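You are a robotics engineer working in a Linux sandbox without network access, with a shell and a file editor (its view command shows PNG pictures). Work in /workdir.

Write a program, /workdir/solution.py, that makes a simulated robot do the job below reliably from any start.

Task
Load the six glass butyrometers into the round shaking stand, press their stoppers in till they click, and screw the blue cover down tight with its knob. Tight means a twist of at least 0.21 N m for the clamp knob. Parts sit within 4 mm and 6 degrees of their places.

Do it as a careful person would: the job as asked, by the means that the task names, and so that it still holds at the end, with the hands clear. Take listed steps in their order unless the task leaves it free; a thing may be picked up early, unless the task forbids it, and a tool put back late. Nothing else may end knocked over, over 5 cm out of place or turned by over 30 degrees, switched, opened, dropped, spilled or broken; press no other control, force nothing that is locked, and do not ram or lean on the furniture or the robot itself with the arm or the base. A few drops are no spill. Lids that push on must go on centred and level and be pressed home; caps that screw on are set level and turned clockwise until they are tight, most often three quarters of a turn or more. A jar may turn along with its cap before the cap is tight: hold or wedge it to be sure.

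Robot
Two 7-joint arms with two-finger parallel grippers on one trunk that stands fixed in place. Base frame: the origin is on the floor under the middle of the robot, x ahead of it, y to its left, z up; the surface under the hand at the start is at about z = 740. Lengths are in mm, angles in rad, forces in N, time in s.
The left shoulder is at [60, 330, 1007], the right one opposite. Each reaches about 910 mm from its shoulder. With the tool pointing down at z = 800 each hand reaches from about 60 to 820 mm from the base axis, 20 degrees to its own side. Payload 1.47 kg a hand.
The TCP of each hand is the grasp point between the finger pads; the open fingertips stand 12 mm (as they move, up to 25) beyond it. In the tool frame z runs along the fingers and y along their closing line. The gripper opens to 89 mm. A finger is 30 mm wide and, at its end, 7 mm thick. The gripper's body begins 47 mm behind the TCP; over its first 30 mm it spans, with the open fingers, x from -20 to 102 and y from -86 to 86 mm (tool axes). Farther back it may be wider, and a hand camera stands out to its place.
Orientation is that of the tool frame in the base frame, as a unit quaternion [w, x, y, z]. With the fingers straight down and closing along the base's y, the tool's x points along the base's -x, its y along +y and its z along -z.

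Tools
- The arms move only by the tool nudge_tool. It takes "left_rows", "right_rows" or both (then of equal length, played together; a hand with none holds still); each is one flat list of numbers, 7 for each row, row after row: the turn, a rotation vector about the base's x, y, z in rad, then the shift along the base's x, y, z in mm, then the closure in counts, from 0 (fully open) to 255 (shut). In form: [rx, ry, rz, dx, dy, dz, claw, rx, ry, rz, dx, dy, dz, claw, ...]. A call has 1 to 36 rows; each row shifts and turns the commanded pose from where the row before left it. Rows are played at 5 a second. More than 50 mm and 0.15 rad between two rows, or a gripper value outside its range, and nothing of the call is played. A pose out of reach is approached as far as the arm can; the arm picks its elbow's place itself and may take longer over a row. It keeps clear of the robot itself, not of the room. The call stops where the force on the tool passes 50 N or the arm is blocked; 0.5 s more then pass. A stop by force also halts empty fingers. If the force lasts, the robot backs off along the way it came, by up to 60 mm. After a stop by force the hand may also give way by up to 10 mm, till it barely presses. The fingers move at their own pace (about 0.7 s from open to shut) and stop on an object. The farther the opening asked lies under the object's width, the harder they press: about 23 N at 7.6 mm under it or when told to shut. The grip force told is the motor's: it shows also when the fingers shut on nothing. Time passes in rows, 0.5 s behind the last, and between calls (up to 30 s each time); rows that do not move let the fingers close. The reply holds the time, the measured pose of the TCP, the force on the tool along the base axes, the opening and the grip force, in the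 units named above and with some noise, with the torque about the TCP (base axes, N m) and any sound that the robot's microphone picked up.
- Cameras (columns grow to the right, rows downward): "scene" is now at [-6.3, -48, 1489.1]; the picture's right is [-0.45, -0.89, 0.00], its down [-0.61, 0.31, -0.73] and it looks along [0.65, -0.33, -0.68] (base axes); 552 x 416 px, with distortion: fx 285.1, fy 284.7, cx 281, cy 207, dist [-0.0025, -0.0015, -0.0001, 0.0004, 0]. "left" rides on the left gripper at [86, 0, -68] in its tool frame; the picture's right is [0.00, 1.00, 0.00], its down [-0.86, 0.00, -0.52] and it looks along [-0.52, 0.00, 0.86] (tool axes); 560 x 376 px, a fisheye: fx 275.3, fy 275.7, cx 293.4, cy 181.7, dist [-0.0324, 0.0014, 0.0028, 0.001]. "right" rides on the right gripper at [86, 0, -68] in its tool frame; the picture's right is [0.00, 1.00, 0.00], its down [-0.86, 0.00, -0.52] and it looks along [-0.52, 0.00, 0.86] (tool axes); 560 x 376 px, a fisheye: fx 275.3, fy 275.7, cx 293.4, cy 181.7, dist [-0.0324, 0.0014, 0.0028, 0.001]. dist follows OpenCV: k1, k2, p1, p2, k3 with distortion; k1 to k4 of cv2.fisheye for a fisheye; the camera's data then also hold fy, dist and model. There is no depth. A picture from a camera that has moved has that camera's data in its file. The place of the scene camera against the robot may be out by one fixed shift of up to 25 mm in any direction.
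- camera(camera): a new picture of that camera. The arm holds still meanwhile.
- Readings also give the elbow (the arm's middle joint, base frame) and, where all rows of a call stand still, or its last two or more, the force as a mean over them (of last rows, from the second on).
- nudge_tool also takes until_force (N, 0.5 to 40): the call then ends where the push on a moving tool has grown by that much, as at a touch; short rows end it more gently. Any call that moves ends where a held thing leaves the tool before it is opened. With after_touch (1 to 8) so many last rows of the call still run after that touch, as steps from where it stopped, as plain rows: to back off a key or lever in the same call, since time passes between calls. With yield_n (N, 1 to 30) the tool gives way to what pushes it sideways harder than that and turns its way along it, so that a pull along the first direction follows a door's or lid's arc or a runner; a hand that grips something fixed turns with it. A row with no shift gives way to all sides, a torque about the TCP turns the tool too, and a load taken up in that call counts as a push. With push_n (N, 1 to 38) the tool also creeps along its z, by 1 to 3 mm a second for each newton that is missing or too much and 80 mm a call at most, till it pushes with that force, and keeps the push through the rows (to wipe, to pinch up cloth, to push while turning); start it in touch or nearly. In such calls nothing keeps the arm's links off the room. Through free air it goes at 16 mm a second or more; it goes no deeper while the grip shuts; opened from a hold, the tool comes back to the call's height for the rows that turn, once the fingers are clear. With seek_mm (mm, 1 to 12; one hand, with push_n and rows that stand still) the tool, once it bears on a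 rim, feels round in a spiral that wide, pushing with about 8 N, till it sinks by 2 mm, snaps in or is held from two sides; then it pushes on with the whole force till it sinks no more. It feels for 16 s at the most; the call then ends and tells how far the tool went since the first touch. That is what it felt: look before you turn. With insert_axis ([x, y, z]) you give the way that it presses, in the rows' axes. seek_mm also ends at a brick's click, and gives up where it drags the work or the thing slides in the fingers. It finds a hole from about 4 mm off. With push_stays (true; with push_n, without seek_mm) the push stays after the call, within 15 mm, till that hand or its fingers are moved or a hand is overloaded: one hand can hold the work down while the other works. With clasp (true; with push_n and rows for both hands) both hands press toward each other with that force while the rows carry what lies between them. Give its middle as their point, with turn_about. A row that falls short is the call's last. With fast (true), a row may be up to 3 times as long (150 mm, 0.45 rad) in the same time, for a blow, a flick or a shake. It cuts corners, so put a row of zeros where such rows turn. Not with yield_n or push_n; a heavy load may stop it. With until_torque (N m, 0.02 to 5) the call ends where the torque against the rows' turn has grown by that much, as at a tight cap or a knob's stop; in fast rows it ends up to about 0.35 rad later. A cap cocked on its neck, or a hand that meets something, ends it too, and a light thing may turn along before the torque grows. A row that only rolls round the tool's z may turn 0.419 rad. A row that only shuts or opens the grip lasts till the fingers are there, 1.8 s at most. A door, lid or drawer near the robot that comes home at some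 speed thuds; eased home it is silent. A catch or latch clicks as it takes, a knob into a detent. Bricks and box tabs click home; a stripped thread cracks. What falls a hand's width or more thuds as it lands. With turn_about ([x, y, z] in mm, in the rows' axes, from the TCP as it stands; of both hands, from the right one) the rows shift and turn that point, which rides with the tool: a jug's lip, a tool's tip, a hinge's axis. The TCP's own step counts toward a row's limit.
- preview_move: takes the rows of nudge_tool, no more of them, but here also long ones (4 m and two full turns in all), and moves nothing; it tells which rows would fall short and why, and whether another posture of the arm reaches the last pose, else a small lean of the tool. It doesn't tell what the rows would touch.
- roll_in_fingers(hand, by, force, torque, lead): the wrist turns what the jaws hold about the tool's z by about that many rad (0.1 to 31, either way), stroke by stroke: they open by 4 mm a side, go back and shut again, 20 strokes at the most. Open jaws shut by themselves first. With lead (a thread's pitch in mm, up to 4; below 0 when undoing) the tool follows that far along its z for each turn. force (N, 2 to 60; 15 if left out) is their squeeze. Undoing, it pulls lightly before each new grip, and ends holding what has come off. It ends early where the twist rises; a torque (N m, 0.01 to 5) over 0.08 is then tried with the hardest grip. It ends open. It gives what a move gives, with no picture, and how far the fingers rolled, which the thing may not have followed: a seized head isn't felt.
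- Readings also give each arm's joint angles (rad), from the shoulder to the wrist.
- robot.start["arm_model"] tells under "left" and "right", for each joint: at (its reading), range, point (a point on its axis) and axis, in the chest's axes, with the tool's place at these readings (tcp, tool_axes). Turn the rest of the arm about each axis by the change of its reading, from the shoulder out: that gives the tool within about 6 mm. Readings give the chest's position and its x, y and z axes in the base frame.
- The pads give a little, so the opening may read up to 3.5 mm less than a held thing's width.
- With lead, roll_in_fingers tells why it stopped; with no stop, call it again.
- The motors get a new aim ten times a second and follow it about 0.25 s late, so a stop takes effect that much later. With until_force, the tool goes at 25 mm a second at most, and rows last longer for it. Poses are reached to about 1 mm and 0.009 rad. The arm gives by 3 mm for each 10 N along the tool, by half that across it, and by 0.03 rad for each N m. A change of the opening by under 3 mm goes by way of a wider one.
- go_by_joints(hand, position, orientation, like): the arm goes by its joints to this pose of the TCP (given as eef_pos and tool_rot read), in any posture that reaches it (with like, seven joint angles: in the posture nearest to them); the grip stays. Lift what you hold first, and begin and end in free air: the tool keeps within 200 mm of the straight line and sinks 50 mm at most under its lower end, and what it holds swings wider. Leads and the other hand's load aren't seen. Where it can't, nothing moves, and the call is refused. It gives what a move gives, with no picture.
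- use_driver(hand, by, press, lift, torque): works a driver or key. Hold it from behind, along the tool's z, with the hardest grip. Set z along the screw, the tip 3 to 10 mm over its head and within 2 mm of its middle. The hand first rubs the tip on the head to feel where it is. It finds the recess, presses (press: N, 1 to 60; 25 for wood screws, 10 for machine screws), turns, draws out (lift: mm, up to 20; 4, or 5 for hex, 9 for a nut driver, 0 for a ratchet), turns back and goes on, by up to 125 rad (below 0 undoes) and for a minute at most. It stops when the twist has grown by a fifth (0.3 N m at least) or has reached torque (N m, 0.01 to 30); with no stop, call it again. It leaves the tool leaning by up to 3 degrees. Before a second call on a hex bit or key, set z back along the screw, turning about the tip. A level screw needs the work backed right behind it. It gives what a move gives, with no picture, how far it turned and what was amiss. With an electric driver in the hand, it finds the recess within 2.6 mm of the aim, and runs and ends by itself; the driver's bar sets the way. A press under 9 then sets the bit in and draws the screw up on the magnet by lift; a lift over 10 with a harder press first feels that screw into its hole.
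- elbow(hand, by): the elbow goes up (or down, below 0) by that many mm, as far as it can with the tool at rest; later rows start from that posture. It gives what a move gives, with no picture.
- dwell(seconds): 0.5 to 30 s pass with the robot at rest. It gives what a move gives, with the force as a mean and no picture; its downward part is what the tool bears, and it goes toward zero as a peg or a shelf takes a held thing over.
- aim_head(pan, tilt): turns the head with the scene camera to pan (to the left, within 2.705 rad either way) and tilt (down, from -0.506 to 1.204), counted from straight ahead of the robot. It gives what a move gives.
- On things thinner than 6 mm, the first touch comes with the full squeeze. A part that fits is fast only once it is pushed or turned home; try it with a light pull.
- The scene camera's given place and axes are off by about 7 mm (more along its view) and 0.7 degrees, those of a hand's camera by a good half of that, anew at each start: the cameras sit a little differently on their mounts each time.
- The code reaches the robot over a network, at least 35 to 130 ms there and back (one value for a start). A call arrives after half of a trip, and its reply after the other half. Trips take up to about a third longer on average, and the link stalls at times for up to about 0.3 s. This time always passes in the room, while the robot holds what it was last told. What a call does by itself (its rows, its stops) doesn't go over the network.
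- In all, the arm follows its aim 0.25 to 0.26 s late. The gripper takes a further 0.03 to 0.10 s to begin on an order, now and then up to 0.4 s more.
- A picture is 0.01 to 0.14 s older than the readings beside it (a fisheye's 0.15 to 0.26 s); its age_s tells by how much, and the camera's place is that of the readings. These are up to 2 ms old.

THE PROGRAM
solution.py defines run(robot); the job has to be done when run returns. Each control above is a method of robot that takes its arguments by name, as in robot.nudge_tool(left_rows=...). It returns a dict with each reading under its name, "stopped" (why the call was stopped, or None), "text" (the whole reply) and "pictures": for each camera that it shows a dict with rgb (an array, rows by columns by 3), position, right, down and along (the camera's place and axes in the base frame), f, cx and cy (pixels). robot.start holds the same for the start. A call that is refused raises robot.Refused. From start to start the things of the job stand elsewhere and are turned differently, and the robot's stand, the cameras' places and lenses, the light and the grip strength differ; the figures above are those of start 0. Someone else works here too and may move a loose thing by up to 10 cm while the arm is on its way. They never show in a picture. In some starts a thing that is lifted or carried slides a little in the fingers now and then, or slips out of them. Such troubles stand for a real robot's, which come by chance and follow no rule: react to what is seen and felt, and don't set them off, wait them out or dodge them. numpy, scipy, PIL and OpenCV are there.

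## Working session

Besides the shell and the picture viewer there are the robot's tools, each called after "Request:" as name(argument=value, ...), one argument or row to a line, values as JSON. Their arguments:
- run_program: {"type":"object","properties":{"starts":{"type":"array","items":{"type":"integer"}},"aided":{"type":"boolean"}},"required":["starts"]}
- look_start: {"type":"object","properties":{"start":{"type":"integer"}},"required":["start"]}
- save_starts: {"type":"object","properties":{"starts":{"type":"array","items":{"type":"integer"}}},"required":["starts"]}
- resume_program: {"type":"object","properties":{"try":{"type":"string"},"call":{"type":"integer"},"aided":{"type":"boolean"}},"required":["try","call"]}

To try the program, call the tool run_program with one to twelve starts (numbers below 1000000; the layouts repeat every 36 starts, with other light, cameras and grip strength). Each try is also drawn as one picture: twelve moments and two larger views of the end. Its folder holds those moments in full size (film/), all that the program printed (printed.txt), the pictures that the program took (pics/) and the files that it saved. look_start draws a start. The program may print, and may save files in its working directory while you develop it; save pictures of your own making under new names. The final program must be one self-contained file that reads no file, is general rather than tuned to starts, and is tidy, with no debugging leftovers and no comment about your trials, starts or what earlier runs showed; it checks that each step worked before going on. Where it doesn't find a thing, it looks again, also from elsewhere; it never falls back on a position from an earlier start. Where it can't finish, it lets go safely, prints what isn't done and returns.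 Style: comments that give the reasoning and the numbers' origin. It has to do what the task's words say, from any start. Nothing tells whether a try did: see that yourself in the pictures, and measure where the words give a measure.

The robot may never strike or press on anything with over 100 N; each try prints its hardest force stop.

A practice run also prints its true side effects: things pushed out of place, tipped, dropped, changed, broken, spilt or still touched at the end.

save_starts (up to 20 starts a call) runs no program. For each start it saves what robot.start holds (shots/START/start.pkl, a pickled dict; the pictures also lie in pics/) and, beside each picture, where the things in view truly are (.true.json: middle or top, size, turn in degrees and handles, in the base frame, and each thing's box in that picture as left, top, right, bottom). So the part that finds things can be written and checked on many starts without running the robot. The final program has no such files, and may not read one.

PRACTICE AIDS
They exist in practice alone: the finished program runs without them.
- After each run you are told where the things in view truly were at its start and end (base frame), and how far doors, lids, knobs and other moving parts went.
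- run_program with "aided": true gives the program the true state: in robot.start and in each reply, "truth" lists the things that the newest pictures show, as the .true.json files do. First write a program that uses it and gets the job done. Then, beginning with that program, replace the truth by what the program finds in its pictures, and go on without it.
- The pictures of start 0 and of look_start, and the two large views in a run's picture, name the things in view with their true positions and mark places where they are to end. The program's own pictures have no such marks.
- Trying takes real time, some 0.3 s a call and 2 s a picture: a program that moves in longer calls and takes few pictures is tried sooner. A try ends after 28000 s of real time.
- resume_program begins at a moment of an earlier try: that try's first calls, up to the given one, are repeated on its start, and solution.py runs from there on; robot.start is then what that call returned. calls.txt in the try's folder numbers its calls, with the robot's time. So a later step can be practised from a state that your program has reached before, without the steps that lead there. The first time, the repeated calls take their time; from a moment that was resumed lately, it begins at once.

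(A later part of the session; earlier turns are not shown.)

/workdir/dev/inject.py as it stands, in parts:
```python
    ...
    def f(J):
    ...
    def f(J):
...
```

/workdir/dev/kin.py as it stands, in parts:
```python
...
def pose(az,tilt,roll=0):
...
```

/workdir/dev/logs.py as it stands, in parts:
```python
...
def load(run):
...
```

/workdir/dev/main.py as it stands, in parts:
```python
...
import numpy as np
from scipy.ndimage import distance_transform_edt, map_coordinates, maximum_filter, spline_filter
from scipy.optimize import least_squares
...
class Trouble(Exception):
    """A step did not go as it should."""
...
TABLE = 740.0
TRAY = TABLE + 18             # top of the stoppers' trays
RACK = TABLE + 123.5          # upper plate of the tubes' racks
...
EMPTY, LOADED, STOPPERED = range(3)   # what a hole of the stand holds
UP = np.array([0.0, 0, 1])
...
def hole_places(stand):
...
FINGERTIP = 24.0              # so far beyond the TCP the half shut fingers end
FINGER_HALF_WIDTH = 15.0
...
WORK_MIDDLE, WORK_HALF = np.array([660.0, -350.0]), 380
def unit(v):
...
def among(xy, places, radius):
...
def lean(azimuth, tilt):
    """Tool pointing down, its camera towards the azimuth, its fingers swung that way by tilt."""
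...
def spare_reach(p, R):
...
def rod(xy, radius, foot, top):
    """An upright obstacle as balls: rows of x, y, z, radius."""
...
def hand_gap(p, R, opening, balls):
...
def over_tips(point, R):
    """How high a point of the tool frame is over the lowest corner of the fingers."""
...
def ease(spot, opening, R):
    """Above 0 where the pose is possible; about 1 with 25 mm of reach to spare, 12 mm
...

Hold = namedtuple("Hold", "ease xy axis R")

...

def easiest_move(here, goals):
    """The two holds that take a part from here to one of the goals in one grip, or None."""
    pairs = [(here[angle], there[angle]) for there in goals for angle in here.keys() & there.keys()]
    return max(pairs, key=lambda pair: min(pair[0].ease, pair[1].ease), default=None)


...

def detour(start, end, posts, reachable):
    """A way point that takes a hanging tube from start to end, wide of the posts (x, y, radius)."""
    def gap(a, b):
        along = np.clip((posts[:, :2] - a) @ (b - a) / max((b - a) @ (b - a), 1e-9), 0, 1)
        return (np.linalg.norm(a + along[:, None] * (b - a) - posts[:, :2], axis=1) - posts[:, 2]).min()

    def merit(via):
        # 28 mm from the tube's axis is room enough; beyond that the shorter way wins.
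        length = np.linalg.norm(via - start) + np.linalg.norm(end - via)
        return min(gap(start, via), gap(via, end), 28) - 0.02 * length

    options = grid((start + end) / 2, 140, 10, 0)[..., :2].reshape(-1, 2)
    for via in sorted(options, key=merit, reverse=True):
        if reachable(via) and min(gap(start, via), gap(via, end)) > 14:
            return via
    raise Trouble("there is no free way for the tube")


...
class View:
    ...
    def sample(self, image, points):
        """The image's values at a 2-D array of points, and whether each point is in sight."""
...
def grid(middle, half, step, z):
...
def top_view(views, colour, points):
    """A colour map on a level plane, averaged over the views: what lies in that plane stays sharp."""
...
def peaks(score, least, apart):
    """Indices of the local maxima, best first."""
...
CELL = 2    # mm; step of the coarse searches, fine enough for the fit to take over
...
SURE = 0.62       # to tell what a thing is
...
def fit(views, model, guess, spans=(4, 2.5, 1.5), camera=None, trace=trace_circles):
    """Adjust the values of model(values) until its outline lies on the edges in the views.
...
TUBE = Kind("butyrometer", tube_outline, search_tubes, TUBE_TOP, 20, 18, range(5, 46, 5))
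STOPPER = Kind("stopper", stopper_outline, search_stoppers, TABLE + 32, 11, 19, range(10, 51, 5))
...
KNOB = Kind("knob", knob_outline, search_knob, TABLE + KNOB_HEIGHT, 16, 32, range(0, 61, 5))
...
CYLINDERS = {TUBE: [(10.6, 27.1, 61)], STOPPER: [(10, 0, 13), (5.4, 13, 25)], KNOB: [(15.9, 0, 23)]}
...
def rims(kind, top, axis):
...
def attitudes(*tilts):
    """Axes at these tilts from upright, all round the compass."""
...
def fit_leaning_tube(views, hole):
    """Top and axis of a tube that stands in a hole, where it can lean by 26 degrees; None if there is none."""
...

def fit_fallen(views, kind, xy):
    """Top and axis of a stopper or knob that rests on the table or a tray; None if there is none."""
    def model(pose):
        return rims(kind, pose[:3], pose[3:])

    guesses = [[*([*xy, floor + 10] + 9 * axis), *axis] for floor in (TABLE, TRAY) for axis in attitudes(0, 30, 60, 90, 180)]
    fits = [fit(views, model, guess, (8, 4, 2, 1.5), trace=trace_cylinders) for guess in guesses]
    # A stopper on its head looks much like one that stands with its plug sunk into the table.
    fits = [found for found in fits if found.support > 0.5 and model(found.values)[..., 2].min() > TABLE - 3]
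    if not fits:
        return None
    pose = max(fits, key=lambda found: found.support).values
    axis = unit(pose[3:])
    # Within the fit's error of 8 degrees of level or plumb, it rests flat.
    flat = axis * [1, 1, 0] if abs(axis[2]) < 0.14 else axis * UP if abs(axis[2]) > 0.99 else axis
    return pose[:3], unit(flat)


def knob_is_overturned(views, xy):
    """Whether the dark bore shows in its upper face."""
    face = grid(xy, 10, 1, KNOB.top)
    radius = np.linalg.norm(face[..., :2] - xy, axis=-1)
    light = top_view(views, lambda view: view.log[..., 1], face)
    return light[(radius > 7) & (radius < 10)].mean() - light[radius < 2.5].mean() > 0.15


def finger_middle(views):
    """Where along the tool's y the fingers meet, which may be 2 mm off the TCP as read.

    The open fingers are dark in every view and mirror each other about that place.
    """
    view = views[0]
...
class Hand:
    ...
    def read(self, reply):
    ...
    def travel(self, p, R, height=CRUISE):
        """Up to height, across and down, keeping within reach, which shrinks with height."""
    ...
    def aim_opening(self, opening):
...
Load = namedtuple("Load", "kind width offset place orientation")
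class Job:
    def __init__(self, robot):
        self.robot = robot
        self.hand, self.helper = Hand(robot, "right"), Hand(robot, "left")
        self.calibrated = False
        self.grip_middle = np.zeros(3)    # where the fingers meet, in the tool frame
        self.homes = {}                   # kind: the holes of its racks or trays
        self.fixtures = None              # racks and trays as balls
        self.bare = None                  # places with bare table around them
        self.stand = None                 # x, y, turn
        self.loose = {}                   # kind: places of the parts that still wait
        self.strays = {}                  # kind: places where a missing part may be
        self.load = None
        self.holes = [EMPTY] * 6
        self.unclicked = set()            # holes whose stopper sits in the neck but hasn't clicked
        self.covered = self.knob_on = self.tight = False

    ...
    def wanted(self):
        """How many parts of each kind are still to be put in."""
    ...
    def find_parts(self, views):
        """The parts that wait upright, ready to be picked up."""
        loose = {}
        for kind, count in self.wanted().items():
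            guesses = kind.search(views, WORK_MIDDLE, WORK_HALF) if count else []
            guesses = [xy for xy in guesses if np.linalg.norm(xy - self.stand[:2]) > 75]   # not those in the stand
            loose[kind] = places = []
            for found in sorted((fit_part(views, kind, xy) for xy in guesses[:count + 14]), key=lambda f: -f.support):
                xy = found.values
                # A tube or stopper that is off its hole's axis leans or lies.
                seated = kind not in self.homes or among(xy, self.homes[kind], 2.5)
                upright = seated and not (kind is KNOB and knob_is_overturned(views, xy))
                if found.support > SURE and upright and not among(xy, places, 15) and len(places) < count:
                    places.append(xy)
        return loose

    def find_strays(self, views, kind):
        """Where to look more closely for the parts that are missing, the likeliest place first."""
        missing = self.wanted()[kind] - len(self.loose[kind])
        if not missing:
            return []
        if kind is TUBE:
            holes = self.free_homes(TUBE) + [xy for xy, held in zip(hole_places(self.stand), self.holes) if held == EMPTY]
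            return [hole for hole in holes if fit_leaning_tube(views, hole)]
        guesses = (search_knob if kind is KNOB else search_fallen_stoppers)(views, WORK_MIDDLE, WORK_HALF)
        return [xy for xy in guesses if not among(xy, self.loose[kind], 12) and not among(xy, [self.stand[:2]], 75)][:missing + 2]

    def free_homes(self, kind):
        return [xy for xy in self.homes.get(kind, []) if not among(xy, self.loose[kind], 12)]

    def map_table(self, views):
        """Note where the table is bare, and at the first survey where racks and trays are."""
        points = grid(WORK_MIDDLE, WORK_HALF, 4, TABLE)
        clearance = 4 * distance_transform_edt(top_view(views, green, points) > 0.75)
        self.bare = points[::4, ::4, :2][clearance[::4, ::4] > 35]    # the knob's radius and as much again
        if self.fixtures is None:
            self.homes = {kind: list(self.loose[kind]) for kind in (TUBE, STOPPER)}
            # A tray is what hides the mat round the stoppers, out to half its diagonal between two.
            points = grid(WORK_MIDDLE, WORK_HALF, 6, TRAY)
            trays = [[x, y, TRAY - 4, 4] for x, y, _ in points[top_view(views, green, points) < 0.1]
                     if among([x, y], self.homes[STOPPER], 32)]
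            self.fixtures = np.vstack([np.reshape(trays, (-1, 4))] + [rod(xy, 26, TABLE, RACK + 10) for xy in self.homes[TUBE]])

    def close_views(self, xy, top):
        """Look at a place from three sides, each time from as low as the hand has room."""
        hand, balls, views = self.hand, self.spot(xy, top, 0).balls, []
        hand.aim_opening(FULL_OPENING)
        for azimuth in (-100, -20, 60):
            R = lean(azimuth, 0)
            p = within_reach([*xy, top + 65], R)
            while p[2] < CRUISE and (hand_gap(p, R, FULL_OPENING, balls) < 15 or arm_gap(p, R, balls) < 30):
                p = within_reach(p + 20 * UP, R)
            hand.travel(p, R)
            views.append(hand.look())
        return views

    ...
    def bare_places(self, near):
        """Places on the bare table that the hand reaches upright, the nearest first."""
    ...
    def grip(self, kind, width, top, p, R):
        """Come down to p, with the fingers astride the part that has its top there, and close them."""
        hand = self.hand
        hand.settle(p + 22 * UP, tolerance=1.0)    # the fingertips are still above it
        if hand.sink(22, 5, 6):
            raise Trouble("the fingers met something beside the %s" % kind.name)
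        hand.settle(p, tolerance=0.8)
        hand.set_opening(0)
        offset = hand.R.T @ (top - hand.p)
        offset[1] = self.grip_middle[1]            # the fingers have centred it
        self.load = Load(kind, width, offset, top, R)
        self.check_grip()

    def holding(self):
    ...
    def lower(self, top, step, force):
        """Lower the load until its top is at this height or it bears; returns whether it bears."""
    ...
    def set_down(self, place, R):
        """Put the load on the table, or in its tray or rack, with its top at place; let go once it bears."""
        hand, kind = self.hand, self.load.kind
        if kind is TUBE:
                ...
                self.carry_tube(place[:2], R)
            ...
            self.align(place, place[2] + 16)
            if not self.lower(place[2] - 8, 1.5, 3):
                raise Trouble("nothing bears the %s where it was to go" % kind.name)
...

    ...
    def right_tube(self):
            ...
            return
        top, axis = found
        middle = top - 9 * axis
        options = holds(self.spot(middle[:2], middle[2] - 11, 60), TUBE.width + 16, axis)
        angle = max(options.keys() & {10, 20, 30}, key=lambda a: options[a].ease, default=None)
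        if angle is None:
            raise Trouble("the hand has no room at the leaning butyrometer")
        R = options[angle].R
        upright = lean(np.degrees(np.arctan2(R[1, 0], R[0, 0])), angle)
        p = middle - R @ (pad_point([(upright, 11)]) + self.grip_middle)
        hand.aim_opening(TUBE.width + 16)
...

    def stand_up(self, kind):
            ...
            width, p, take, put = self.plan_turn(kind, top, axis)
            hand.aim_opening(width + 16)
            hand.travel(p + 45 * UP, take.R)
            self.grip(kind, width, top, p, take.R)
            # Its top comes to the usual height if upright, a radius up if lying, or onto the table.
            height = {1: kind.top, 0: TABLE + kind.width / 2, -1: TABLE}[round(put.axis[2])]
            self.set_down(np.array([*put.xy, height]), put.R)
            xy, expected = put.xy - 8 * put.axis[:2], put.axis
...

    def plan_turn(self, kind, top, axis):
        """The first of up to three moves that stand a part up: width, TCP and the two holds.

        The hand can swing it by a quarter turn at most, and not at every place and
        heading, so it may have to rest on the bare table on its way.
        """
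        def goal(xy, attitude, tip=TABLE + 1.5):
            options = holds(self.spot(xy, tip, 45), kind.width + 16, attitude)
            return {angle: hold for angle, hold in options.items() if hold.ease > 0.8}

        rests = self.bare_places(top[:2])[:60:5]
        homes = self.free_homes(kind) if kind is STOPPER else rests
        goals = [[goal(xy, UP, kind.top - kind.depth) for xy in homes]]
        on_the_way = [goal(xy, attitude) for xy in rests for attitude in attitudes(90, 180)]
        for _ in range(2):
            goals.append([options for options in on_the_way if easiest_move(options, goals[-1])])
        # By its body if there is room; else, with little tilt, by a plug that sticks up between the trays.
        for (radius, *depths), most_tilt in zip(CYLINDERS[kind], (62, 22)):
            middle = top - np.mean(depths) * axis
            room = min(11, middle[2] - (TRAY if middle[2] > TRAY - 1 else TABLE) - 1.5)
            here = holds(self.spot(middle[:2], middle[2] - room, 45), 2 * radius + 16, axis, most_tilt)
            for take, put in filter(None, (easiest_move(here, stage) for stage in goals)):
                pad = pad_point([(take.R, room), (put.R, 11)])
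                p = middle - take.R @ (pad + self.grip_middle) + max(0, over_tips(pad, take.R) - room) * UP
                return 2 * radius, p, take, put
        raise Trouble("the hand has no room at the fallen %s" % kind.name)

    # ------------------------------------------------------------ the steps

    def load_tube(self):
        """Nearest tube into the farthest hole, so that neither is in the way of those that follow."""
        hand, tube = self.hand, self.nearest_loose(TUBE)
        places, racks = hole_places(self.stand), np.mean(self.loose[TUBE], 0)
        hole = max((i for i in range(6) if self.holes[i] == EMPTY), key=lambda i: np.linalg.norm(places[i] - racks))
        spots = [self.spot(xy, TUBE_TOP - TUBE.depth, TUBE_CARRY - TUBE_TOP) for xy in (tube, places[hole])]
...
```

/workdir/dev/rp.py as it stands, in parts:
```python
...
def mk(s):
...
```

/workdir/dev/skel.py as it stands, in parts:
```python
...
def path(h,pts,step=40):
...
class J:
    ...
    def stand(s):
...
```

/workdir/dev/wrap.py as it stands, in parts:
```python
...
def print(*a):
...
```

View /workdir/v/a.png

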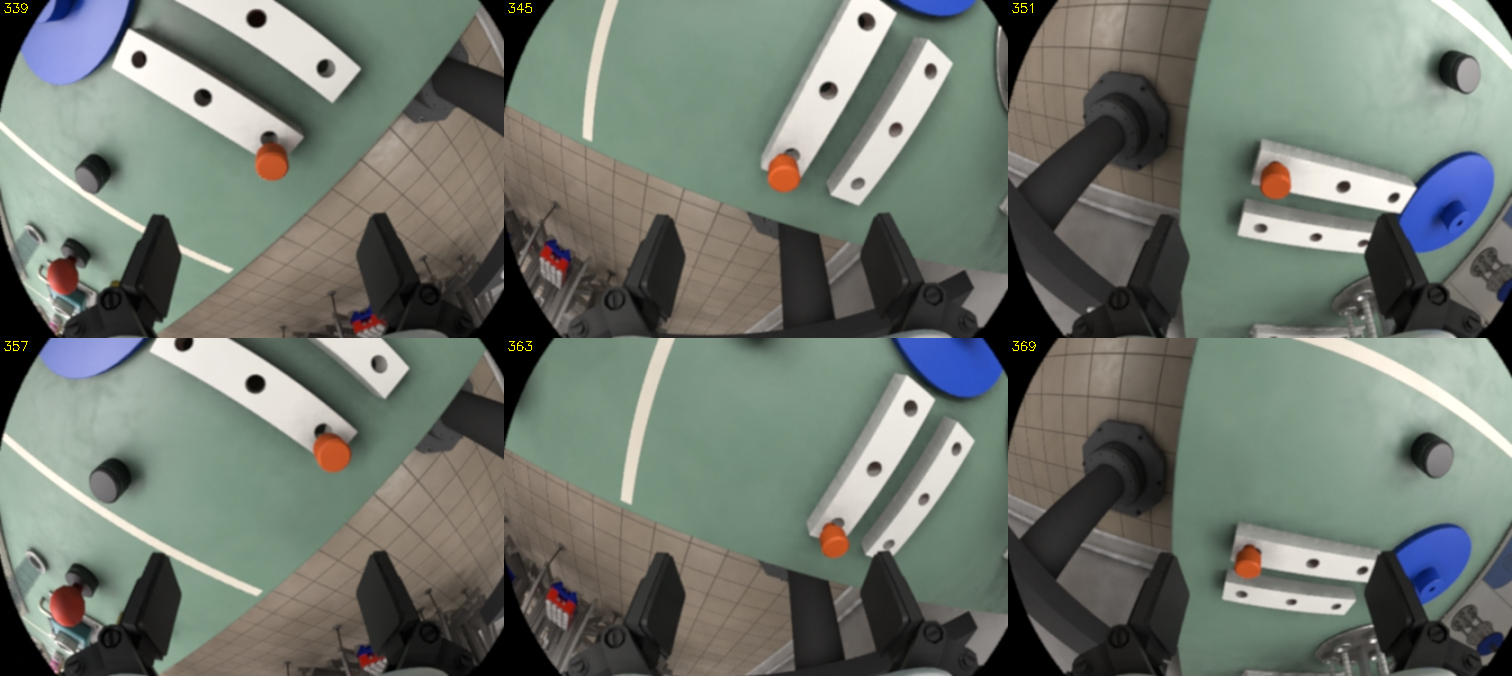

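```bash
cd /workdir/dev && cp main.py main_v3.py && python - <<'E'
s=open('main.py').read()
def rep(a,b,n=1):
    global s
    assert s.count(a)==n,(s.count(a),a)
    s=s.replace(a,b)
def between(a,b,new):
    global s
    i=s.index(a); j=s.index(b,i); s=s[:i]+new+s[j:]
rep("from scipy.ndimage import distance_transform_edt, map_coordinates, maximum_filter, spline_filter",
    "from scipy.ndimage import distance_transform_edt, gaussian_filter, map_coordinates, maximum_filter, spline_filter")
between('Hold = namedtuple(','def detour(','''Hold = namedtuple("Hold", "ease xy axis tilt R")


def holds(spot, opening, axis):
    """The easiest hold on a part with this axis, for each angle between the tool and that axis.

    The fingers close level and square to the axis.  Tilted by under -32 degrees the
    camera would meet the table, by over 62 the gripper's back.
    """
    best = {}
    for azimuth in range(-110, 61, 5):
        along, across, down = axis @ lean(azimuth, 0)
        slant = np.degrees(np.arctan2(-along, -down))
        for angle in range(-180, 180, 10):
            tilt = (angle + slant + 180) % 360 - 180
            if abs(across) < 0.09 and -32 < tilt < 62:      # the pads straighten 5 degrees of skew
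                R = lean(azimuth, tilt)
                hold = Hold(ease(spot, opening, R) - 0.0025 * abs(tilt), spot.xy, axis, tilt, R)
                if hold.ease > (best[angle].ease if angle in best else 0):
                    best[angle] = hold
    return best


def easiest_move(here, goals, most_tilt=62):
    """The two holds that take a part from here to one of the goals in one grip, or None.

    It is taken with the tool tilted forward only: taken the other way, a low part
    would sit at the very corner of the pads that is uppermost when it is put down.
    """
    angles = {angle for angle, hold in here.items() if -6 < hold.tilt < most_tilt}
    pairs = [(here[angle], there[angle]) for there in goals for angle in angles & there.keys()]
    return max(pairs, key=lambda pair: min(pair[0].ease, pair[1].ease), default=None)


def pad_point(limits):
    """Where between the pads to hold a thing: as deep as can be while, for each
    (orientation, height) in limits, the fingers reach no more than that below it."""
    def depth(point):
        return min(FINGERTIP - point[2], FINGER_HALF_WIDTH - abs(point[0]))

    points = [np.array([x, 0.0, z]) for z in range(12, 23) for x in range(-12, 13)]
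    points.sort(key=lambda point: (-depth(point), abs(point[0])))
    return min(points, key=lambda point: [max(0, over_tips(point, R) - height) for R, height in limits])


''')
between('def fit_fallen(','def knob_is_overturned(','''def fit_fallen(views, kind, xy):
    """Top and axis of a stopper or knob that rests near xy on the table or a tray; None if there is none."""
    # Its body fills the space that has its colour in all views.
    colour = orange if kind is STOPPER else black
    levels = np.array([grid(xy, 30, CELL, z) for z in np.arange(TABLE, TRAY + 34, CELL)])
    values, seen = np.moveaxis([view.sample(colour(view), np.vstack(levels)) for view in views], 1, 0)
    filled = gaussian_filter((np.maximum(values, 1 - seen).min(0) * (seen.sum(0) > 1)).reshape(levels.shape[:3]),
                             2.5, mode="constant")
    middle = min((levels[cell] for cell in peaks(filled, 0.5, 9)), key=lambda p: np.linalg.norm(p[:2] - xy), default=None)
    if middle is None:
        return None

    def model(pose):
        return rims(kind, pose[:3], pose[3:])

    def rests(found):
        points = model(found.values)
        return np.linalg.norm(points[0].mean(0) - middle) < 9 and TABLE - 3 < points[..., 2].min() < TRAY + 3

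    guesses = [[*(middle + np.mean(CYLINDERS[kind][0][1:]) * axis), *axis] for axis in attitudes(0, 30, 60, 90, 180)]
    fits = [fit(views, model, guess, (8, 4, 2, 1.5), trace=trace_cylinders) for guess in guesses]
    best = max(filter(rests, fits), key=lambda found: found.support, default=None)
    if best is None or best.support < SURE:
        return None
    axis = unit(best.values[3:])
    # Within the fit's error of 8 degrees of level or plumb, it rests flat.
    flat = axis * [1, 1, 0] if abs(axis[2]) < 0.14 else axis * UP if abs(axis[2]) > 0.99 else axis
    return best.values[:3], unit(flat)


''')
between('        # By its body if there is room;','    # ------------------------------------------------------------ the steps','''        # By its body, with the fingers down to the table or else above the trays; or, with
        # little tilt, by a plug that sticks up.  The pads aim 3 mm above a standing cylinder's middle.
        body, plug = CYLINDERS[kind][0], CYLINDERS[kind][-1]
        for (radius, *depths), floor, most_tilt in ((body, TABLE, 62), (body, TRAY, 22), (plug, TRAY, 12)):
            middle = top - (np.mean(depths) - 3 * axis[2]) * axis
            room = min(11, middle[2] - floor - 1.5)
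            if room < 2:
                continue
            spot = self.spot(middle[:2], middle[2] - room, 45)
            here = holds(spot, 2 * radius + 12, axis)
            for take, put in filter(None, (easiest_move(here, stage, most_tilt) for stage in goals)):
                # The fingers may bear first when it is put down; it then drops by 6 mm at most.
                p = middle - take.R @ pad_point([(take.R, room), (put.R, 16)])
                if hand_gap(p, take.R, 2 * radius + 12, spot.balls) > 0:
                    return 2 * radius, p - take.R @ self.grip_middle, take, put
        raise Trouble("the hand has no room at the fallen %s" % kind.name)

''')
rep("""            hand.aim_opening(width + 16)
            hand.travel(p + 45 * UP, take.R)""","""            hand.aim_opening(width + 12)
            hand.travel(p + 45 * UP, take.R)""")
between('            guesses = kind.search(views, WORK_MIDDLE, WORK_HALF) if count','    def find_strays(','''            homes = self.homes.get(kind, [])
            guesses = homes + kind.search(views, WORK_MIDDLE, WORK_HALF) if count else []
            guesses = [xy for xy in guesses if np.linalg.norm(xy - self.stand[:2]) > 75]   # not those in the stand
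            loose[kind] = places = []
            for found in sorted((fit_part(views, kind, xy) for xy in guesses[:count + 14]), key=lambda f: -f.support):
                xy = found.values
                # A tube or stopper that is off its hole's axis leans or lies.
                seated = len(homes) < 6 or among(xy, homes, 2.5)
                upright = seated and not (kind is KNOB and knob_is_overturned(views, xy))
                if found.support > SURE and upright and not among(xy, places, 15) and len(places) < count:
                    places.append(xy)
        return loose

''')
between('    def find_strays(','    def free_homes(','''    def find_strays(self, views, kind):
        """Where to look more closely for the parts that are missing, the likeliest place first."""
        if len(self.loose[kind]) == self.wanted()[kind]:
            return []
        if kind is TUBE:
            holes = self.free_homes(TUBE) + [xy for xy, held in zip(hole_places(self.stand), self.holes) if held == EMPTY]
            return [hole for hole in holes if fit_leaning_tube(views, hole)]
        # It can't be far from where it was last handled; what looks like it farther off is something else.
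        near = self.handled.get(kind, WORK_MIDDLE)
        guesses = (search_knob if kind is KNOB else search_fallen_stoppers)(views, near, 250)
        guesses = [xy for xy in guesses if not among(xy, self.loose[kind], 12) and not among(xy, [self.stand[:2]], 75)]
        return sorted(guesses, key=lambda xy: np.linalg.norm(xy - near))[:4]

''')
between('        if self.fixtures is None:\n','    def close_views(','''        new = [(kind, xy) for kind, homes in self.homes.items() for xy in self.loose[kind] if not among(xy, homes, 12)]
        for kind, xy in new:
            self.homes[kind].append(xy)
        # A tray is what hides the mat round the stoppers, out to half its diagonal between two.
        points = grid(WORK_MIDDLE, WORK_HALF, 6, TRAY)
        trays = [[x, y, TRAY - 4, 4] for x, y, _ in points[top_view(views, green, points) < 0.1]
                 if among([x, y], [xy for kind, xy in new if kind is STOPPER], 32)]
        racks = [rod(xy, 26, TABLE, RACK + 10) for kind, xy in new if kind is TUBE]
        self.fixtures = np.vstack([self.fixtures, np.reshape(trays, (-1, 4)), *racks])

''')
rep('"""Note where the table is bare, and at the first survey where racks and trays are."""','"""Note where the table is bare, and where racks and trays are: under the parts as they are first seen."""')
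rep("self.homes = {}                   # kind","self.homes = {TUBE: [], STOPPER: []}   # kind")
rep("self.fixtures = None              # racks","self.fixtures = np.zeros((0, 4))  # racks")
rep("""        self.load = None
        self.holes =""","""        self.handled = {}                 # kind: where the fingers last took one
        self.load = None
        self.holes =""")
rep("""        self.load = Load(kind, width, offset, top, R)
""","""        self.load = Load(kind, width, offset, top, R)
        self.handled[kind] = top[:2]
""")
rep("""        top, axis = found
        middle = top - 9 * axis
""","""        top, axis = found
        if axis[2] > 0.995 and among(hole, self.homes[TUBE], 1):      # within 6 degrees it is in its seat
            self.loose[TUBE].append(hole)
            return
        middle = top - 9 * axis
""")
open('main.py','w').write(s)
E
cat > u5.py <<'E'
from rp import *; import main as M, time
C=pickle.load(open('strays.pkl','rb')); print(len(C), type(C[0]), list(C[0].keys()) if isinstance(C[0],dict) else [type(x) for x in C[0]])
c=C[0]; print({k:(type(v),len(v) if hasattr(v,'__len__') else v) for k,v in c.items()}); print(c['t']); print(c['shots'][0].keys())
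E
python u5.py
```

```text
37 <class 'dict'> ['run', 't', 'shots', 'far']
{'run': (<class 'int'>, 1), 't': (<class 'dict'>, 6), 'shots': (<class 'list'>, 4), 'far': (<class 'list'>, 9)}
{'name': 'rubber stopper', 'centre': [646.0, -172.0, 759.0], 'size': [20.0, 20.0, 26.0], 'yaw': -136.0, 'tilt': 0, 'foot_top_z': [746.0, 772.0]}
dict_keys(['i', 'tag', 'side', 'pic', 'p', 'R', 'w', 'truth', 'rp', 'rR', 'cam'])
```

```bash
cd /workdir/dev && cat > u5.py <<'E'
from rp import *; import main as M, time
C=pickle.load(open('strays.pkl','rb'))
SH=[np.array(x,float) for x in [(646,-172),(688,-130),(682,-209),(725,-166),(719,-246),(762,-203)]]
TH=[np.array(x,float) for x in [(502,-446),(442,-506),(555,-499),(495,-559),(608,-552),(548,-612)]]
rng=np.random.default_rng(0); jobs={}
def job(c):
    if c['run'] in jobs: return jobs[c['run']]
    J=M.Job.__new__(M.Job); J.homes={M.TUBE:[],M.STOPPER:[]}; J.fixtures=np.zeros((0,4)); J.grip_middle=np.zeros(3); J.covered=False; J.holes=[M.LOADED]*6
    T=[t for s in c['far'] for t in s['truth']]; st=[t for t in T if t['name']=='shaking stand'][0]; cv=[t for t in T if t['name']=='stand cover'][0]
    J.stand=np.array([*st['centre'][:2],np.radians(st['yaw'])]); J.loose={M.TUBE:TH,M.STOPPER:SH,M.COVER:[np.array(cv['centre'][:2])],M.KNOB:[]}
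    J.map_table([mk(s) for s in c['far'][:3]]); J.loose[M.TUBE]=[]
    # true trays
    u=np.array([1,-1])/2**.5; v=np.array([1,1])/2**.5
    J.fixtures=np.vstack([J.fixtures[J.fixtures[:,3]>5]]+[[[*(m+a*u+b*v),754,4] for a in np.arange(-68,69,5.9) for b in np.arange(-14,15,5.6)] for m in (SH[2],SH[3])])
    jobs[c['run']]=J; return J
for k,c in enumerate(C):
    t=c['t']; kind=M.STOPPER if 'stopper' in t['name'] else M.KNOB
    if t['tilt']==0 and abs(t['foot_top_z'][1]-kind.top)<2: continue
    J=job(c); xy=np.array(t['centre'][:2])+rng.uniform(-8,8,2); t0=time.time()
    J.loose[M.STOPPER]=[h for h in SH if np.linalg.norm(h-xy)>45]
    r=M.fit_fallen([mk(s) for s in c['shots'][:3]],kind,xy); t1=time.time()
    line='%2d %s %s z%s t%d | '%(k,kind.name,t['centre'][:2],t['foot_top_z'],t['tilt'])
    if r is None: print(line,'NO FIT'); continue
    top,axis=r; L=13 if kind is M.STOPPER else 11.5
    line+='err %.1f tilt %d | '%(np.linalg.norm(top-L*axis-t['centre']),np.degrees(np.arccos(axis[2])))
    try:
        w,p,take,put=J.plan_turn(kind,top,axis); pad=take.R.T@(top-(6.5 if w==20 else 19 if w<15 else 11.5)*axis-p)
        line+='w%.0f take t%.0f e%.1f put t%.0f axz %.0f pad %s'%(w,take.tilt,take.ease,put.tilt,put.axis[2],pad[[0,2]].round())
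    except M.Trouble as e: line+='NO ROOM'
    print(line,'%.0f+%.0fs'%(t1-t0,time.time()-t1))
E
python u5.py
```

```text
 1 stopper [691.0, -126.0] z[747.0, 782.0] t31 | err 0.4 tilt 29 | w20 take t0 e1.4 put t30 axz 1 pad [-2. 16.] 3+3s
 2 stopper [693.0, -211.0] z[754.0, 782.0] t90 | err 0.7 tilt 90 | NO ROOM 3+3s
 3 stopper [729.0, -168.0] z[746.0, 782.0] t29 | err 2.1 tilt 27 | w20 take t2 e1.4 put t30 axz 1 pad [-2. 16.] 3+3s
 4 stopper [732.0, -302.0] z[740.0, 766.0] t180 | err 2.0 tilt 179 | NO ROOM 3+3s
 5 stopper [764.0, -253.0] z[740.0, 766.0] t180 | err 2.5 tilt 179 | NO ROOM 3+3s
 7 stopper [674.0, -159.0] z[740.0, 766.0] t180 |  NO FIT
 8 stopper [689.0, -276.0] z[739.0, 762.0] t90 | err 1.2 tilt 90 | NO ROOM 3+3s
 9 stopper [724.0, -203.0] z[740.0, 766.0] t180 |  NO FIT
11 stopper [791.0, -189.0] z[740.0, 766.0] t180 | err 1.6 tilt 179 | NO ROOM 3+3s
12 stopper [632.0, -217.0] z[740.0, 766.0] t180 | err 1.7 tilt 179 | NO ROOM 3+3s
14 stopper [682.0, -214.0] z[746.0, 783.0] t36 | err 1.9 tilt 34 | w20 take t-4 e1.2 put t30 axz 1 pad [-1. 17.] 3+3s
15 stopper [726.0, -169.0] z[747.0, 781.0] t23 | err 1.5 tilt 22 | w20 take t-2 e1.4 put t20 axz 1 pad [-1. 17.] 3+3s
16 stopper [720.0, -241.0] z[746.0, 783.0] t33 | err 1.3 tilt 32 | w20 take t12 e1.0 put t-20 axz 1 pad [-4. 17.] 3+3s
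17 stopper [766.0, -204.0] z[746.0, 783.0] t35 | err 1.8 tilt 35 | w20 take t15 e1.4 put t50 axz 1 pad [-5. 18.] 3+3s
18 knob [533.0, -188.0] z[734.0, 777.0] t86 |  NO FIT
19 stopper [645.0, -172.0] z[751.0, 781.0] t75 | err 1.9 tilt 72 | NO ROOM 3+3s
22 stopper [719.0, -176.0] z[754.0, 782.0] t92 | err 1.6 tilt 90 | NO ROOM 3+3s
25 stopper [612.0, -239.0] z[739.0, 761.0] t90 | err 1.5 tilt 90 | NO ROOM 3+3s
26 stopper [660.0, -144.0] z[740.0, 766.0] t180 |  NO FIT
27 stopper [683.0, -247.0] z[740.0, 766.0] t180 | err 2.6 tilt 179 | w11 take t0 e1.5 put t0 axz -1 pad [ 0. 23.] 3+3s
29 stopper [720.0, -255.0] z[754.0, 782.0] t90 | err 0.2 tilt 90 | NO ROOM 3+2s
30 stopper [813.0, -186.0] z[739.0, 761.0] t90 | err 2.0 tilt 90 | NO ROOM 3+3s
31 stopper [643.0, -176.0] z[746.0, 783.0] t36 | err 1.2 tilt 32 | w20 take t28 e1.3 put t60 axz 1 pad [-9. 17.] 3+3s
32 stopper [704.0, -183.0] z[740.0, 766.0] t180 |  NO FIT
35 stopper [722.0, -242.0] z[748.0, 781.0] t31 | err 1.6 tilt 30 | w20 take t-0 e1.4 put t30 axz 1 pad [-2. 16.] 3+3s
36 stopper [762.0, -267.0] z[740.0, 766.0] t180 | err 2.1 tilt 179 | NO ROOM 3+3s
```

```bash
cd /workdir/dev && cat > u6.py <<'E'
exec(open('u5.py').read().split('for k,c in enumerate(C)')[0])
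for k in (8,25,12):
    c=C[k]; J=job(c); t=c['t']; xy=np.array(t['centre'][:2]); J.loose[M.STOPPER]=[h for h in SH if np.linalg.norm(h-xy)>45]
    top,axis=M.fit_fallen([mk(s) for s in c['shots'][:3]],M.STOPPER,xy)
    rests=J.bare_places(xy); print(k,len(J.bare),len(rests),np.array(rests[:60:5]).astype(int).tolist(),'free',J.free_homes(M.STOPPER),'stand',J.stand[:2],axis)
    for h in J.free_homes(M.STOPPER): print(' home',h,{a:round(o.ease,1) for a,o in M.holds(J.spot(h,761,45),35,M.UP).items()})
    m=top-(6.5-3*axis[2])*axis; print(' here',{a:(round(o.tilt),round(o.ease,1)) for a,o in M.holds(J.spot(m[:2],741.5,45),32,axis).items()})
for k in (7,9,18):
    c=C[k]; t=c['t']; kind=M.STOPPER if 'stopper' in t['name'] else M.KNOB; V=[mk(s) for s in c['shots'][:3]]
    old=M.SURE; M.SURE=0; f0=M.fit; R=[]
    def f(*a,**kw): r=f0(*a,**kw); R.append(r); return r
    M.fit=f; r=M.fit_fallen(V,kind,np.array(t['centre'][:2])); M.fit=f0; M.SURE=old
    print(k,t['centre'],r,len(R),[(round(x.support,2),x.values.round(1).tolist()) for x in sorted(R,key=lambda x:-x.support)[:2]])
E
python u6.py
```

```text
8 360 160 [[648, -250], [632, -314], [616, -250], [600, -298], [600, -330], [584, -250], [584, -218], [584, -346], [568, -218], [552, -298], [552, -234], [536, -266]] free [array([ 719., -246.])] stand [ 682. -418.] [0.46 0.89 0.  ]
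 home [ 719. -246.] {10: np.float64(1.4), 20: np.float64(1.4), 30: np.float64(1.4), 40: np.float64(1.4), 50: np.float64(1.3), 60: np.float64(1.1), 0: np.float64(1.5), -20: np.float64(0.9), -10: np.float64(1.4)}
 here {70: (-20, np.float64(0.5)), 80: (-10, np.float64(0.4))}
25 316 160 [[584, -282], [584, -186], [632, -298], [568, -298], [536, -250], [648, -314], [616, -330], [584, -330], [568, -330], [616, -346], [584, -346], [536, -330]] free [] stand [ 711. -432.] [ 0.98 -0.21  0.  ]
 here {70: (-20, np.float64(0.8)), 80: (-10, np.float64(1.5)), 90: (0, np.float64(1.5)), 100: (10, np.float64(1.5)), 110: (20, np.float64(1.4)), 120: (30, np.float64(1.4)), 130: (40, np.float64(1.4)), 140: (50, np.float64(1.4)), 150: (60, np.float64(1.3))}
12 332 166 [[600, -250], [616, -266], [664, -266], [648, -282], [568, -266], [616, -298], [568, -282], [536, -234], [664, -314], [584, -314], [536, -282], [584, -330]] free [] stand [ 681. -445.] [ 0.  0. -1.]
 here {-170: (10, np.float64(0.8)), -160: (20, np.float64(0.5)), -150: (30, np.float64(0.5)), -140: (40, np.float64(0.6)), -120: (60, np.float64(0.7)), -130: (50, np.float64(0.8)), 160: (-20, np.float64(0.7)), 170: (-10, np.float64(1.2)), -180: (0, np.float64(1.0))}
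7 [674.0, -159.0, 753.0] (array([ 678.82, -152.14,  752.  ]), array([0.62, 0.78, 0.  ])) 38 [(np.float64(0.66), [673.4, -158.7, 755.4, 3729.0, -8069.0, 323914.0]), (np.float64(0.66), [673.3, -158.7, 755.4, 38537.1, -1278739.5, 43265632.6])]
9 [724.0, -203.0, 753.0] (array([ 723.39, -201.52,  753.85]), array([-0.04,  0.24, -0.97])) 38 [(np.float64(0.61), [723.2, -202.6, 755.3, -70.7, -7.7, 5302.7]), (np.float64(0.6), [723.3, -202.5, 755.2, -39957.7, 20038.3, 3362338.2])]
18 [533.0, -188.0, 756.0] (array([ 537.26, -195.86,  754.51]), array([ 0.49, -0.87, -0.  ])) 38 [(np.float64(0.51), [537.3, -195.9, 754.5, 564.6, -1014.0, -3.2]), (np.float64(0.48), [526.0, -175.7, 754.8, -0.8, 1.5, 0.0])]
```

```bash
cd /workdir/dev && cat > ed.py <<'E'
s=open('/workdir/dev/main.py').read()
def rep(a,b,n=1):
    global s
    assert s.count(a)==n,(s.count(a),a)
    s=s.replace(a,b)
def between(a,b,new):
    global s
    i=s.index(a); j=s.index(b,i); s=s[:i]+new+s[j:]
def save(): open('/workdir/dev/main.py','w').write(s)
E
python - <<'E'
exec(open('ed.py').read())
between('    def rests(found):','    axis = unit(best.values[3:])','''    def rests(found):       # a stopper on its head looks much like one with its plug sunk into the table
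        points = model(found.values)
        return among(points[0].mean(0)[:2], [middle[:2]], 9) and TABLE - 3 < points[..., 2].min() < TRAY + 3

    guesses = [[*([*middle[:2], floor + 10] + 9 * axis), *axis]
               for floor in (TABLE, TRAY) for axis in attitudes(0, 30, 60, 90, 180)]
    fits = [fit(views, model, guess, (8, 4, 2, 1.5), trace=trace_cylinders) for guess in guesses]
    best = max(filter(rests, fits), key=lambda found: found.support, default=None)
    if best is None or best.support < 0.5:      # the trays may hide a third of it
        return None
''')
rep("for attitude in attitudes(90, 180)]","for attitude in attitudes(0, 90, 180)]")
rep("""            # Its top comes to the usual height if upright, a radius up if lying, or onto the table.
            height = {1: kind.top, 0: TABLE + kind.width / 2, -1: TABLE}[round(put.axis[2])]
""","""            # Its top comes to about the usual height if upright, a radius up if lying, or onto the table.
            height = {1: kind.top, 0: TABLE + kind.width / 2, -1: TABLE}[round(put.axis[2])]
""")
rep("if not self.lower(place[2] - 8, 1.5, 3):","if not self.lower(place[2] - 10, 1.5, 3):")
save()
E
sed -i 's/J.loose\[M.STOPPER\]=\[h for h in SH if np.linalg.norm(h-xy)>45\]/J.loose[M.STOPPER]=sorted(SH,key=lambda h:np.linalg.norm(h-xy))[1:]/' u5.py; python u5.py
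```

```text
 1 stopper [691.0, -126.0] z[747.0, 782.0] t31 | err 0.4 tilt 29 | w20 take t0 e1.4 put t30 axz 1 pad [-2. 16.] 6+4s
 2 stopper [693.0, -211.0] z[754.0, 782.0] t90 | err 0.7 tilt 90 | NO ROOM 6+4s
 3 stopper [729.0, -168.0] z[746.0, 782.0] t29 | err 2.1 tilt 27 | w20 take t2 e1.4 put t30 axz 1 pad [-2. 16.] 5+4s
 4 stopper [732.0, -302.0] z[740.0, 766.0] t180 | err 2.0 tilt 179 | w20 take t60 e0.5 put t-30 axz 0 pad [-10.  20.] 5+4s
 5 stopper [764.0, -253.0] z[740.0, 766.0] t180 | err 2.5 tilt 179 | NO ROOM 6+4s
 7 stopper [674.0, -159.0] z[740.0, 766.0] t180 |  NO FIT
 8 stopper [689.0, -276.0] z[739.0, 762.0] t90 | err 1.1 tilt 90 | NO ROOM 6+4s
 9 stopper [724.0, -203.0] z[740.0, 766.0] t180 | err 2.0 tilt 179 | NO ROOM 6+4s
11 stopper [791.0, -189.0] z[740.0, 766.0] t180 | err 1.7 tilt 179 | NO ROOM 6+4s
12 stopper [632.0, -217.0] z[740.0, 766.0] t180 | err 1.7 tilt 179 | w20 take t60 e0.7 put t-30 axz 0 pad [-10.  20.] 6+4s
14 stopper [682.0, -214.0] z[746.0, 783.0] t36 | err 2.0 tilt 33 | w20 take t-4 e1.2 put t30 axz 1 pad [-2. 16.] 6+4s
15 stopper [726.0, -169.0] z[747.0, 781.0] t23 | err 1.5 tilt 22 | w20 take t-2 e1.4 put t20 axz 1 pad [-1. 17.] 5+4s
16 stopper [720.0, -241.0] z[746.0, 783.0] t33 | err 1.3 tilt 32 | w20 take t13 e1.0 put t-20 axz 1 pad [-4. 17.] 5+4s
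17 stopper [766.0, -204.0] z[746.0, 783.0] t35 | err 1.8 tilt 35 | w20 take t15 e1.4 put t50 axz 1 pad [-5. 18.] 6+4s
18 knob [533.0, -188.0] z[734.0, 777.0] t86 | err 2.2 tilt 90 | w32 take t60 e1.3 put t-30 axz 1 pad [-6. 18.] 6+6s
19 stopper [645.0, -172.0] z[751.0, 781.0] t75 | err 1.9 tilt 72 | NO ROOM 7+4s
22 stopper [719.0, -176.0] z[754.0, 782.0] t92 | err 1.6 tilt 90 | NO ROOM 6+4s
25 stopper [612.0, -239.0] z[739.0, 761.0] t90 | err 1.5 tilt 90 | w20 take t60 e1.3 put t-30 axz -1 pad [-8. 19.] 7+4s
26 stopper [660.0, -144.0] z[740.0, 766.0] t180 | err 1.6 tilt 179 | w11 take t10 e1.1 put t10 axz -1 pad [-11.  24.] 6+4s
27 stopper [683.0, -247.0] z[740.0, 766.0] t180 | err 2.6 tilt 179 | NO ROOM 6+4s
29 stopper [720.0, -255.0] z[754.0, 782.0] t90 | err 0.2 tilt 90 | NO ROOM 7+4s
30 stopper [813.0, -186.0] z[739.0, 761.0] t90 | err 2.0 tilt 90 | w20 take t20 e1.4 put t20 axz 0 pad [-5. 17.] 7+4s
31 stopper [643.0, -176.0] z[746.0, 783.0] t36 | err 1.2 tilt 32 | w20 take t28 e1.3 put t60 axz 1 pad [-9. 17.] 6+4s
32 stopper [704.0, -183.0] z[740.0, 766.0] t180 | err 2.6 tilt 179 | NO ROOM 7+4s
35 stopper [722.0, -242.0] z[748.0, 781.0] t31 | err 1.6 tilt 30 | w20 take t-0 e1.2 put t30 axz 1 pad [-2. 16.] 6+4s
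36 stopper [762.0, -267.0] z[740.0, 766.0] t180 | err 2.1 tilt 179 | NO ROOM 6+4s
```

```bash
cd /workdir/dev && cat > u6.py <<'E'
exec(open('u5.py').read().split('for k,c in enumerate(C)')[0])
import os
F=pickle.load(open('/tmp/ff.pkl','rb')) if os.path.exists('/tmp/ff.pkl') else {}
for k in (2,5,8,9,11,19,22,27,29,32,36):
    c=C[k]; J=job(c); t=c['t']; xy=np.array(t['centre'][:2]); J.loose[M.STOPPER]=sorted(SH,key=lambda h:np.linalg.norm(h-xy))[1:]
    if k not in F: F[k]=M.fit_fallen([mk(s) for s in c['shots'][:3]],M.STOPPER,xy)
    top,axis=F[k]; print(k,xy,axis.round(1),'spare %.0f'%M.spare_reach(np.array([*xy,830]),M.lean(0,0)),end=' ')
    for (r,*d),floor in ((M.CYLINDERS[M.STOPPER][0],740),(M.CYLINDERS[M.STOPPER][0],758),(M.CYLINDERS[M.STOPPER][1],758)):
        m=top-(np.mean(d)-3*axis[2])*axis; room=min(11,m[2]-floor-1.5)
        print('| room %.1f'%room,{round(o.tilt):round(float(o.ease),1) for a,o in M.holds(J.spot(m[:2],m[2]-room,45),2*r+12,axis).items()} if room>0 else '',end=' ')
    print()
pickle.dump(F,open('/tmp/ff.pkl','wb'))
E
python u6.py
```

```text
2 [ 693. -211.] [ 1. -0.  0.] spare 76 | room 11.0 {} | room 8.9 {-10: 0.5, 0: 0.4, 30: 0.4, 40: 0.5, 50: 0.6, 60: 0.7, 10: 0.3, 20: 0.4} | room 8.9 {-10: 1.4, 0: 1.4, 10: 1.2, 20: 1.1, 30: 1.1, 40: 1.3, 50: 1.3, 60: 1.0} 
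5 [ 764. -253.] [ 0.  0. -1.] spare 13 | room 9.8 {30: 0.6, 40: 0.5, 20: 0.5} | room -8.2  | room 4.3 {0: 0.8, 10: 1.4, -10: 0.8, 20: 1.4, -20: 0.2, 30: 1.4, 40: 1.4, 50: 1.3, 60: 1.2} 
8 [ 689. -276.] [0.5 0.9 0. ] spare 89 | room 9.2 {-20: 0.5, -10: 0.4} | room -8.8  | room -8.8  Traceback (most recent call last):
  File "/workdir/dev/u6.py", line 7, in <module>
    top,axis=F[k]; print(k,xy,axis.round(1),'spare %.0f'%M.spare_reach(np.array([*xy,830]),M.lean(0,0)),end=' ')
    ^^^^^^^^
TypeError: cannot unpack non-iterable NoneType object
```

```bash
cd /workdir/dev && python - <<'E'
exec(open('ed.py').read())
rep("for azimuth in range(-110, 61, 5):\n        along","for azimuth in range(-120, 61, 5):     # half a turn, all that the last joint allows\n        along")
rep("def easiest_move(here, goals, most_tilt=62):","def easiest_move(here, goals):")
rep("if -6 < hold.tilt < most_tilt}","if hold.tilt > -6}")
between('def pad_point(','def detour(','''def pad_points(limits):
    """Where between the pads a thing can be held, the deepest place first, so that for each
    (orientation, height) in limits the fingers reach no more than that below it."""
    def depth(point):
        return min(FINGERTIP - point[2], FINGER_HALF_WIDTH - abs(point[0]))

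    points = [np.array([x, 0.0, z]) for z in range(14, 22) for x in sorted(range(-11, 12), key=abs)]
    return sorted((p for p in points if all(over_tips(p, R) <= height for R, height in limits)), key=depth, reverse=True)


''')
rep("(pad_point([(upright, 11)]) + self.grip_middle)","(pad_points([(upright, 11)])[0] + self.grip_middle)")
between('    def plan_turn(','    # ------------------------------------------------------------ the steps','''    def plan_turn(self, kind, top, axis):
        """The first of up to four moves that stand a part up: width, TCP and the two holds.

        The hand can swing it by a quarter turn at most, and not at every place and
        heading, so it may have to rest on the bare table on its way.
        """
        def goal(xy, attitude, tip):
            options = holds(self.spot(xy, tip, 45), kind.width + 16, attitude)
            return {angle: hold for angle, hold in options.items() if hold.ease > 0.5}

        rests = self.bare_places(top[:2])[:60:6]
        homes = self.free_homes(kind) if kind is STOPPER else rests
        stages = [[goal(xy, UP, kind.top - kind.depth) for xy in homes]]
        on_the_way = [goal(xy, attitude, TABLE + 1.5) for xy in rests for attitude in attitudes(0, 90, 180)]
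        for _ in range(3):
            stages.append([options for options in on_the_way if easiest_move(options, stages[-1])])
        # It is taken by its body or by a plug that sticks up, with the fingers down to the table or above the trays.
        body, plug = CYLINDERS[kind][0], CYLINDERS[kind][-1]
        grips = [(body, TABLE), (body, TRAY)] + [(plug, top[2] + plug[1]), (plug, TRAY)] * int(axis[2] < -0.9)
        for (radius, *depths), floor in grips:
            middle = top - (np.mean(depths) - 3 * axis[2]) * axis      # a little above a standing cylinder's middle
            room = min(11, middle[2] - floor - 1.5)
            spot = self.spot(middle[:2], middle[2] - room, 45)
            here = holds(spot, 2 * radius + 12, axis)
            # With little room only an upright tool gets enough of its pads on it.
            here = {angle: hold for angle, hold in here.items() if pad_points([(hold.R, room)])}
            for take, put in filter(None, (easiest_move(here, goals) for goals in stages)):
                # The fingers may bear first when it is put down; it then drops by 6 mm at most.
                for pad in pad_points([(take.R, room), (put.R, 16)]):
                    if hand_gap(middle - take.R @ pad, take.R, 2 * radius + 12, spot.balls) > 1:
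                        return 2 * radius, middle - take.R @ (pad + self.grip_middle), take, put
        raise Trouble("the hand has no room at the fallen %s" % kind.name)

''')
save()
s=open('u5.py').read()
s=s.replace("r=M.fit_fallen([mk(s) for s in c['shots'][:3]],kind,xy); t1","r=FF[k] if k in FF else FF.setdefault(k,M.fit_fallen([mk(s) for s in c['shots'][:3]],kind,xy)); pickle.dump(FF,open('/tmp/ff2.pkl','wb')); t1").replace("rng=np","import os; FF=pickle.load(open('/tmp/ff2.pkl','rb')) if os.path.exists('/tmp/ff2.pkl') else {}\nrng=np")
open('u5.py','w').write(s)
E
python u5.py | cut -c1-130 | sed 's/stopper //; s/\.0//g'
```

```text
 1 [691, -126] z[747, 782] t31 | err 0.4 tilt 29 | w20 take t0 e1.4 put t30 axz 1 pad [-2. 16.] 7+4s
 2 [693, -211] z[754, 782] t90 | err 0.7 tilt 90 | w20 take t60 e0.7 put t60 axz 0 pad [-9. 17.] 7+4s
 3 [729, -168] z[746, 782] t29 | err 2.1 tilt 27 | w20 take t2 e1.4 put t30 axz 1 pad [-2. 16.] 7+4s
 4 [732, -302] z[740, 766] t180 | err 2 tilt 179 | w20 take t60 e0.5 put t-30 axz 0 pad [-10.  20.] 6+4s
 5 [764, -253] z[740, 766] t180 | err 2.5 tilt 179 | w20 take t30 e0.6 put t30 axz -1 pad [-9. 20.] 7+4s
 7 [674, -159] z[740, 766] t180 |  NO FIT
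 8 [689, -276] z[739, 762] t90 | err 1.1 tilt 90 | w20 take t20 e0.4 put t20 axz 0 pad [-5. 18.] 6+4s
 9 [724, -203] z[740, 766] t180 | err 2 tilt 179 | w11 take t60 e0.3 put t-30 axz 0 pad [-13.  21.] 7+4s
11 [791, -189] z[740, 766] t180 | err 1.7 tilt 179 | w20 take t30 e0.6 put t30 axz -1 pad [-10.  20.] 6+4s
12 [632, -217] z[740, 766] t180 | err 1.7 tilt 179 | w20 take t60 e0.7 put t-30 axz 0 pad [-10.  20.] 7+4s
14 [682, -214] z[746, 783] t36 | err 2 tilt 33 | w20 take t-4 e1.2 put t30 axz 1 pad [-2. 16.] 7+4s
15 [726, -169] z[747, 781] t23 | err 1.5 tilt 22 | w20 take t-2 e1.4 put t20 axz 1 pad [-1. 17.] 7+4s
16 [720, -241] z[746, 783] t33 | err 1.3 tilt 32 | w20 take t13 e1 put t-20 axz 1 pad [-4. 17.] 7+4s
17 [766, -204] z[746, 783] t35 | err 1.8 tilt 35 | w20 take t15 e1.4 put t50 axz 1 pad [-9. 17.] 6+4s
18 knob [533, -188] z[734, 777] t86 | err 2.2 tilt 90 | w32 take t60 e1.3 put t-30 axz 1 pad [-6. 18.] 6+5s
19 [645, -172] z[751, 781] t75 | err 1.9 tilt 72 | w20 take t7 e1.4 put t-10 axz 0 pad [-3. 17.] 7+4s
22 [719, -176] z[754, 782] t92 | err 1.6 tilt 90 | w20 take t0 e0.9 put t0 axz 0 pad [ 0. 16.] 7+4s
25 [612, -239] z[739, 761] t90 | err 1.5 tilt 90 | w20 take t0 e1.5 put t0 axz 0 pad [ 0. 15.] 7+4s
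26 [660, -144] z[740, 766] t180 | err 1.6 tilt 179 | w11 take t60 e0.3 put t-30 axz 0 pad [-13.  21.] 6+4s
27 [683, -247] z[740, 766] t180 | err 2.6 tilt 179 | w11 take t60 e0.3 put t-30 axz 0 pad [-12.  21.] 7+4s
29 [720, -255] z[754, 782] t90 | err 0.2 tilt 90 | w20 take t30 e0.4 put t30 axz 0 pad [-7. 16.] 7+4s
30 [813, -186] z[739, 761] t90 | err 2 tilt 90 | w20 take t20 e1.4 put t20 axz 0 pad [-8. 16.] 7+4s
31 [643, -176] z[746, 783] t36 | err 1.2 tilt 32 | w20 take t28 e1.3 put t60 axz 1 pad [-9. 17.] 7+4s
32 [704, -183] z[740, 766] t180 | err 2.6 tilt 179 | w11 take t20 e0.8 put t20 axz -1 pad [-11.  21.] 7+4s
35 [722, -242] z[748, 781] t31 | err 1.6 tilt 30 | w20 take t-0 e1.2 put t30 axz 1 pad [-2. 16.] 7+4s
36 [762, -267] z[740, 766] t180 | err 2.1 tilt 179 | w20 take t40 e0.9 put t40 axz -1 pad [-11.  19.] 7+4s
```

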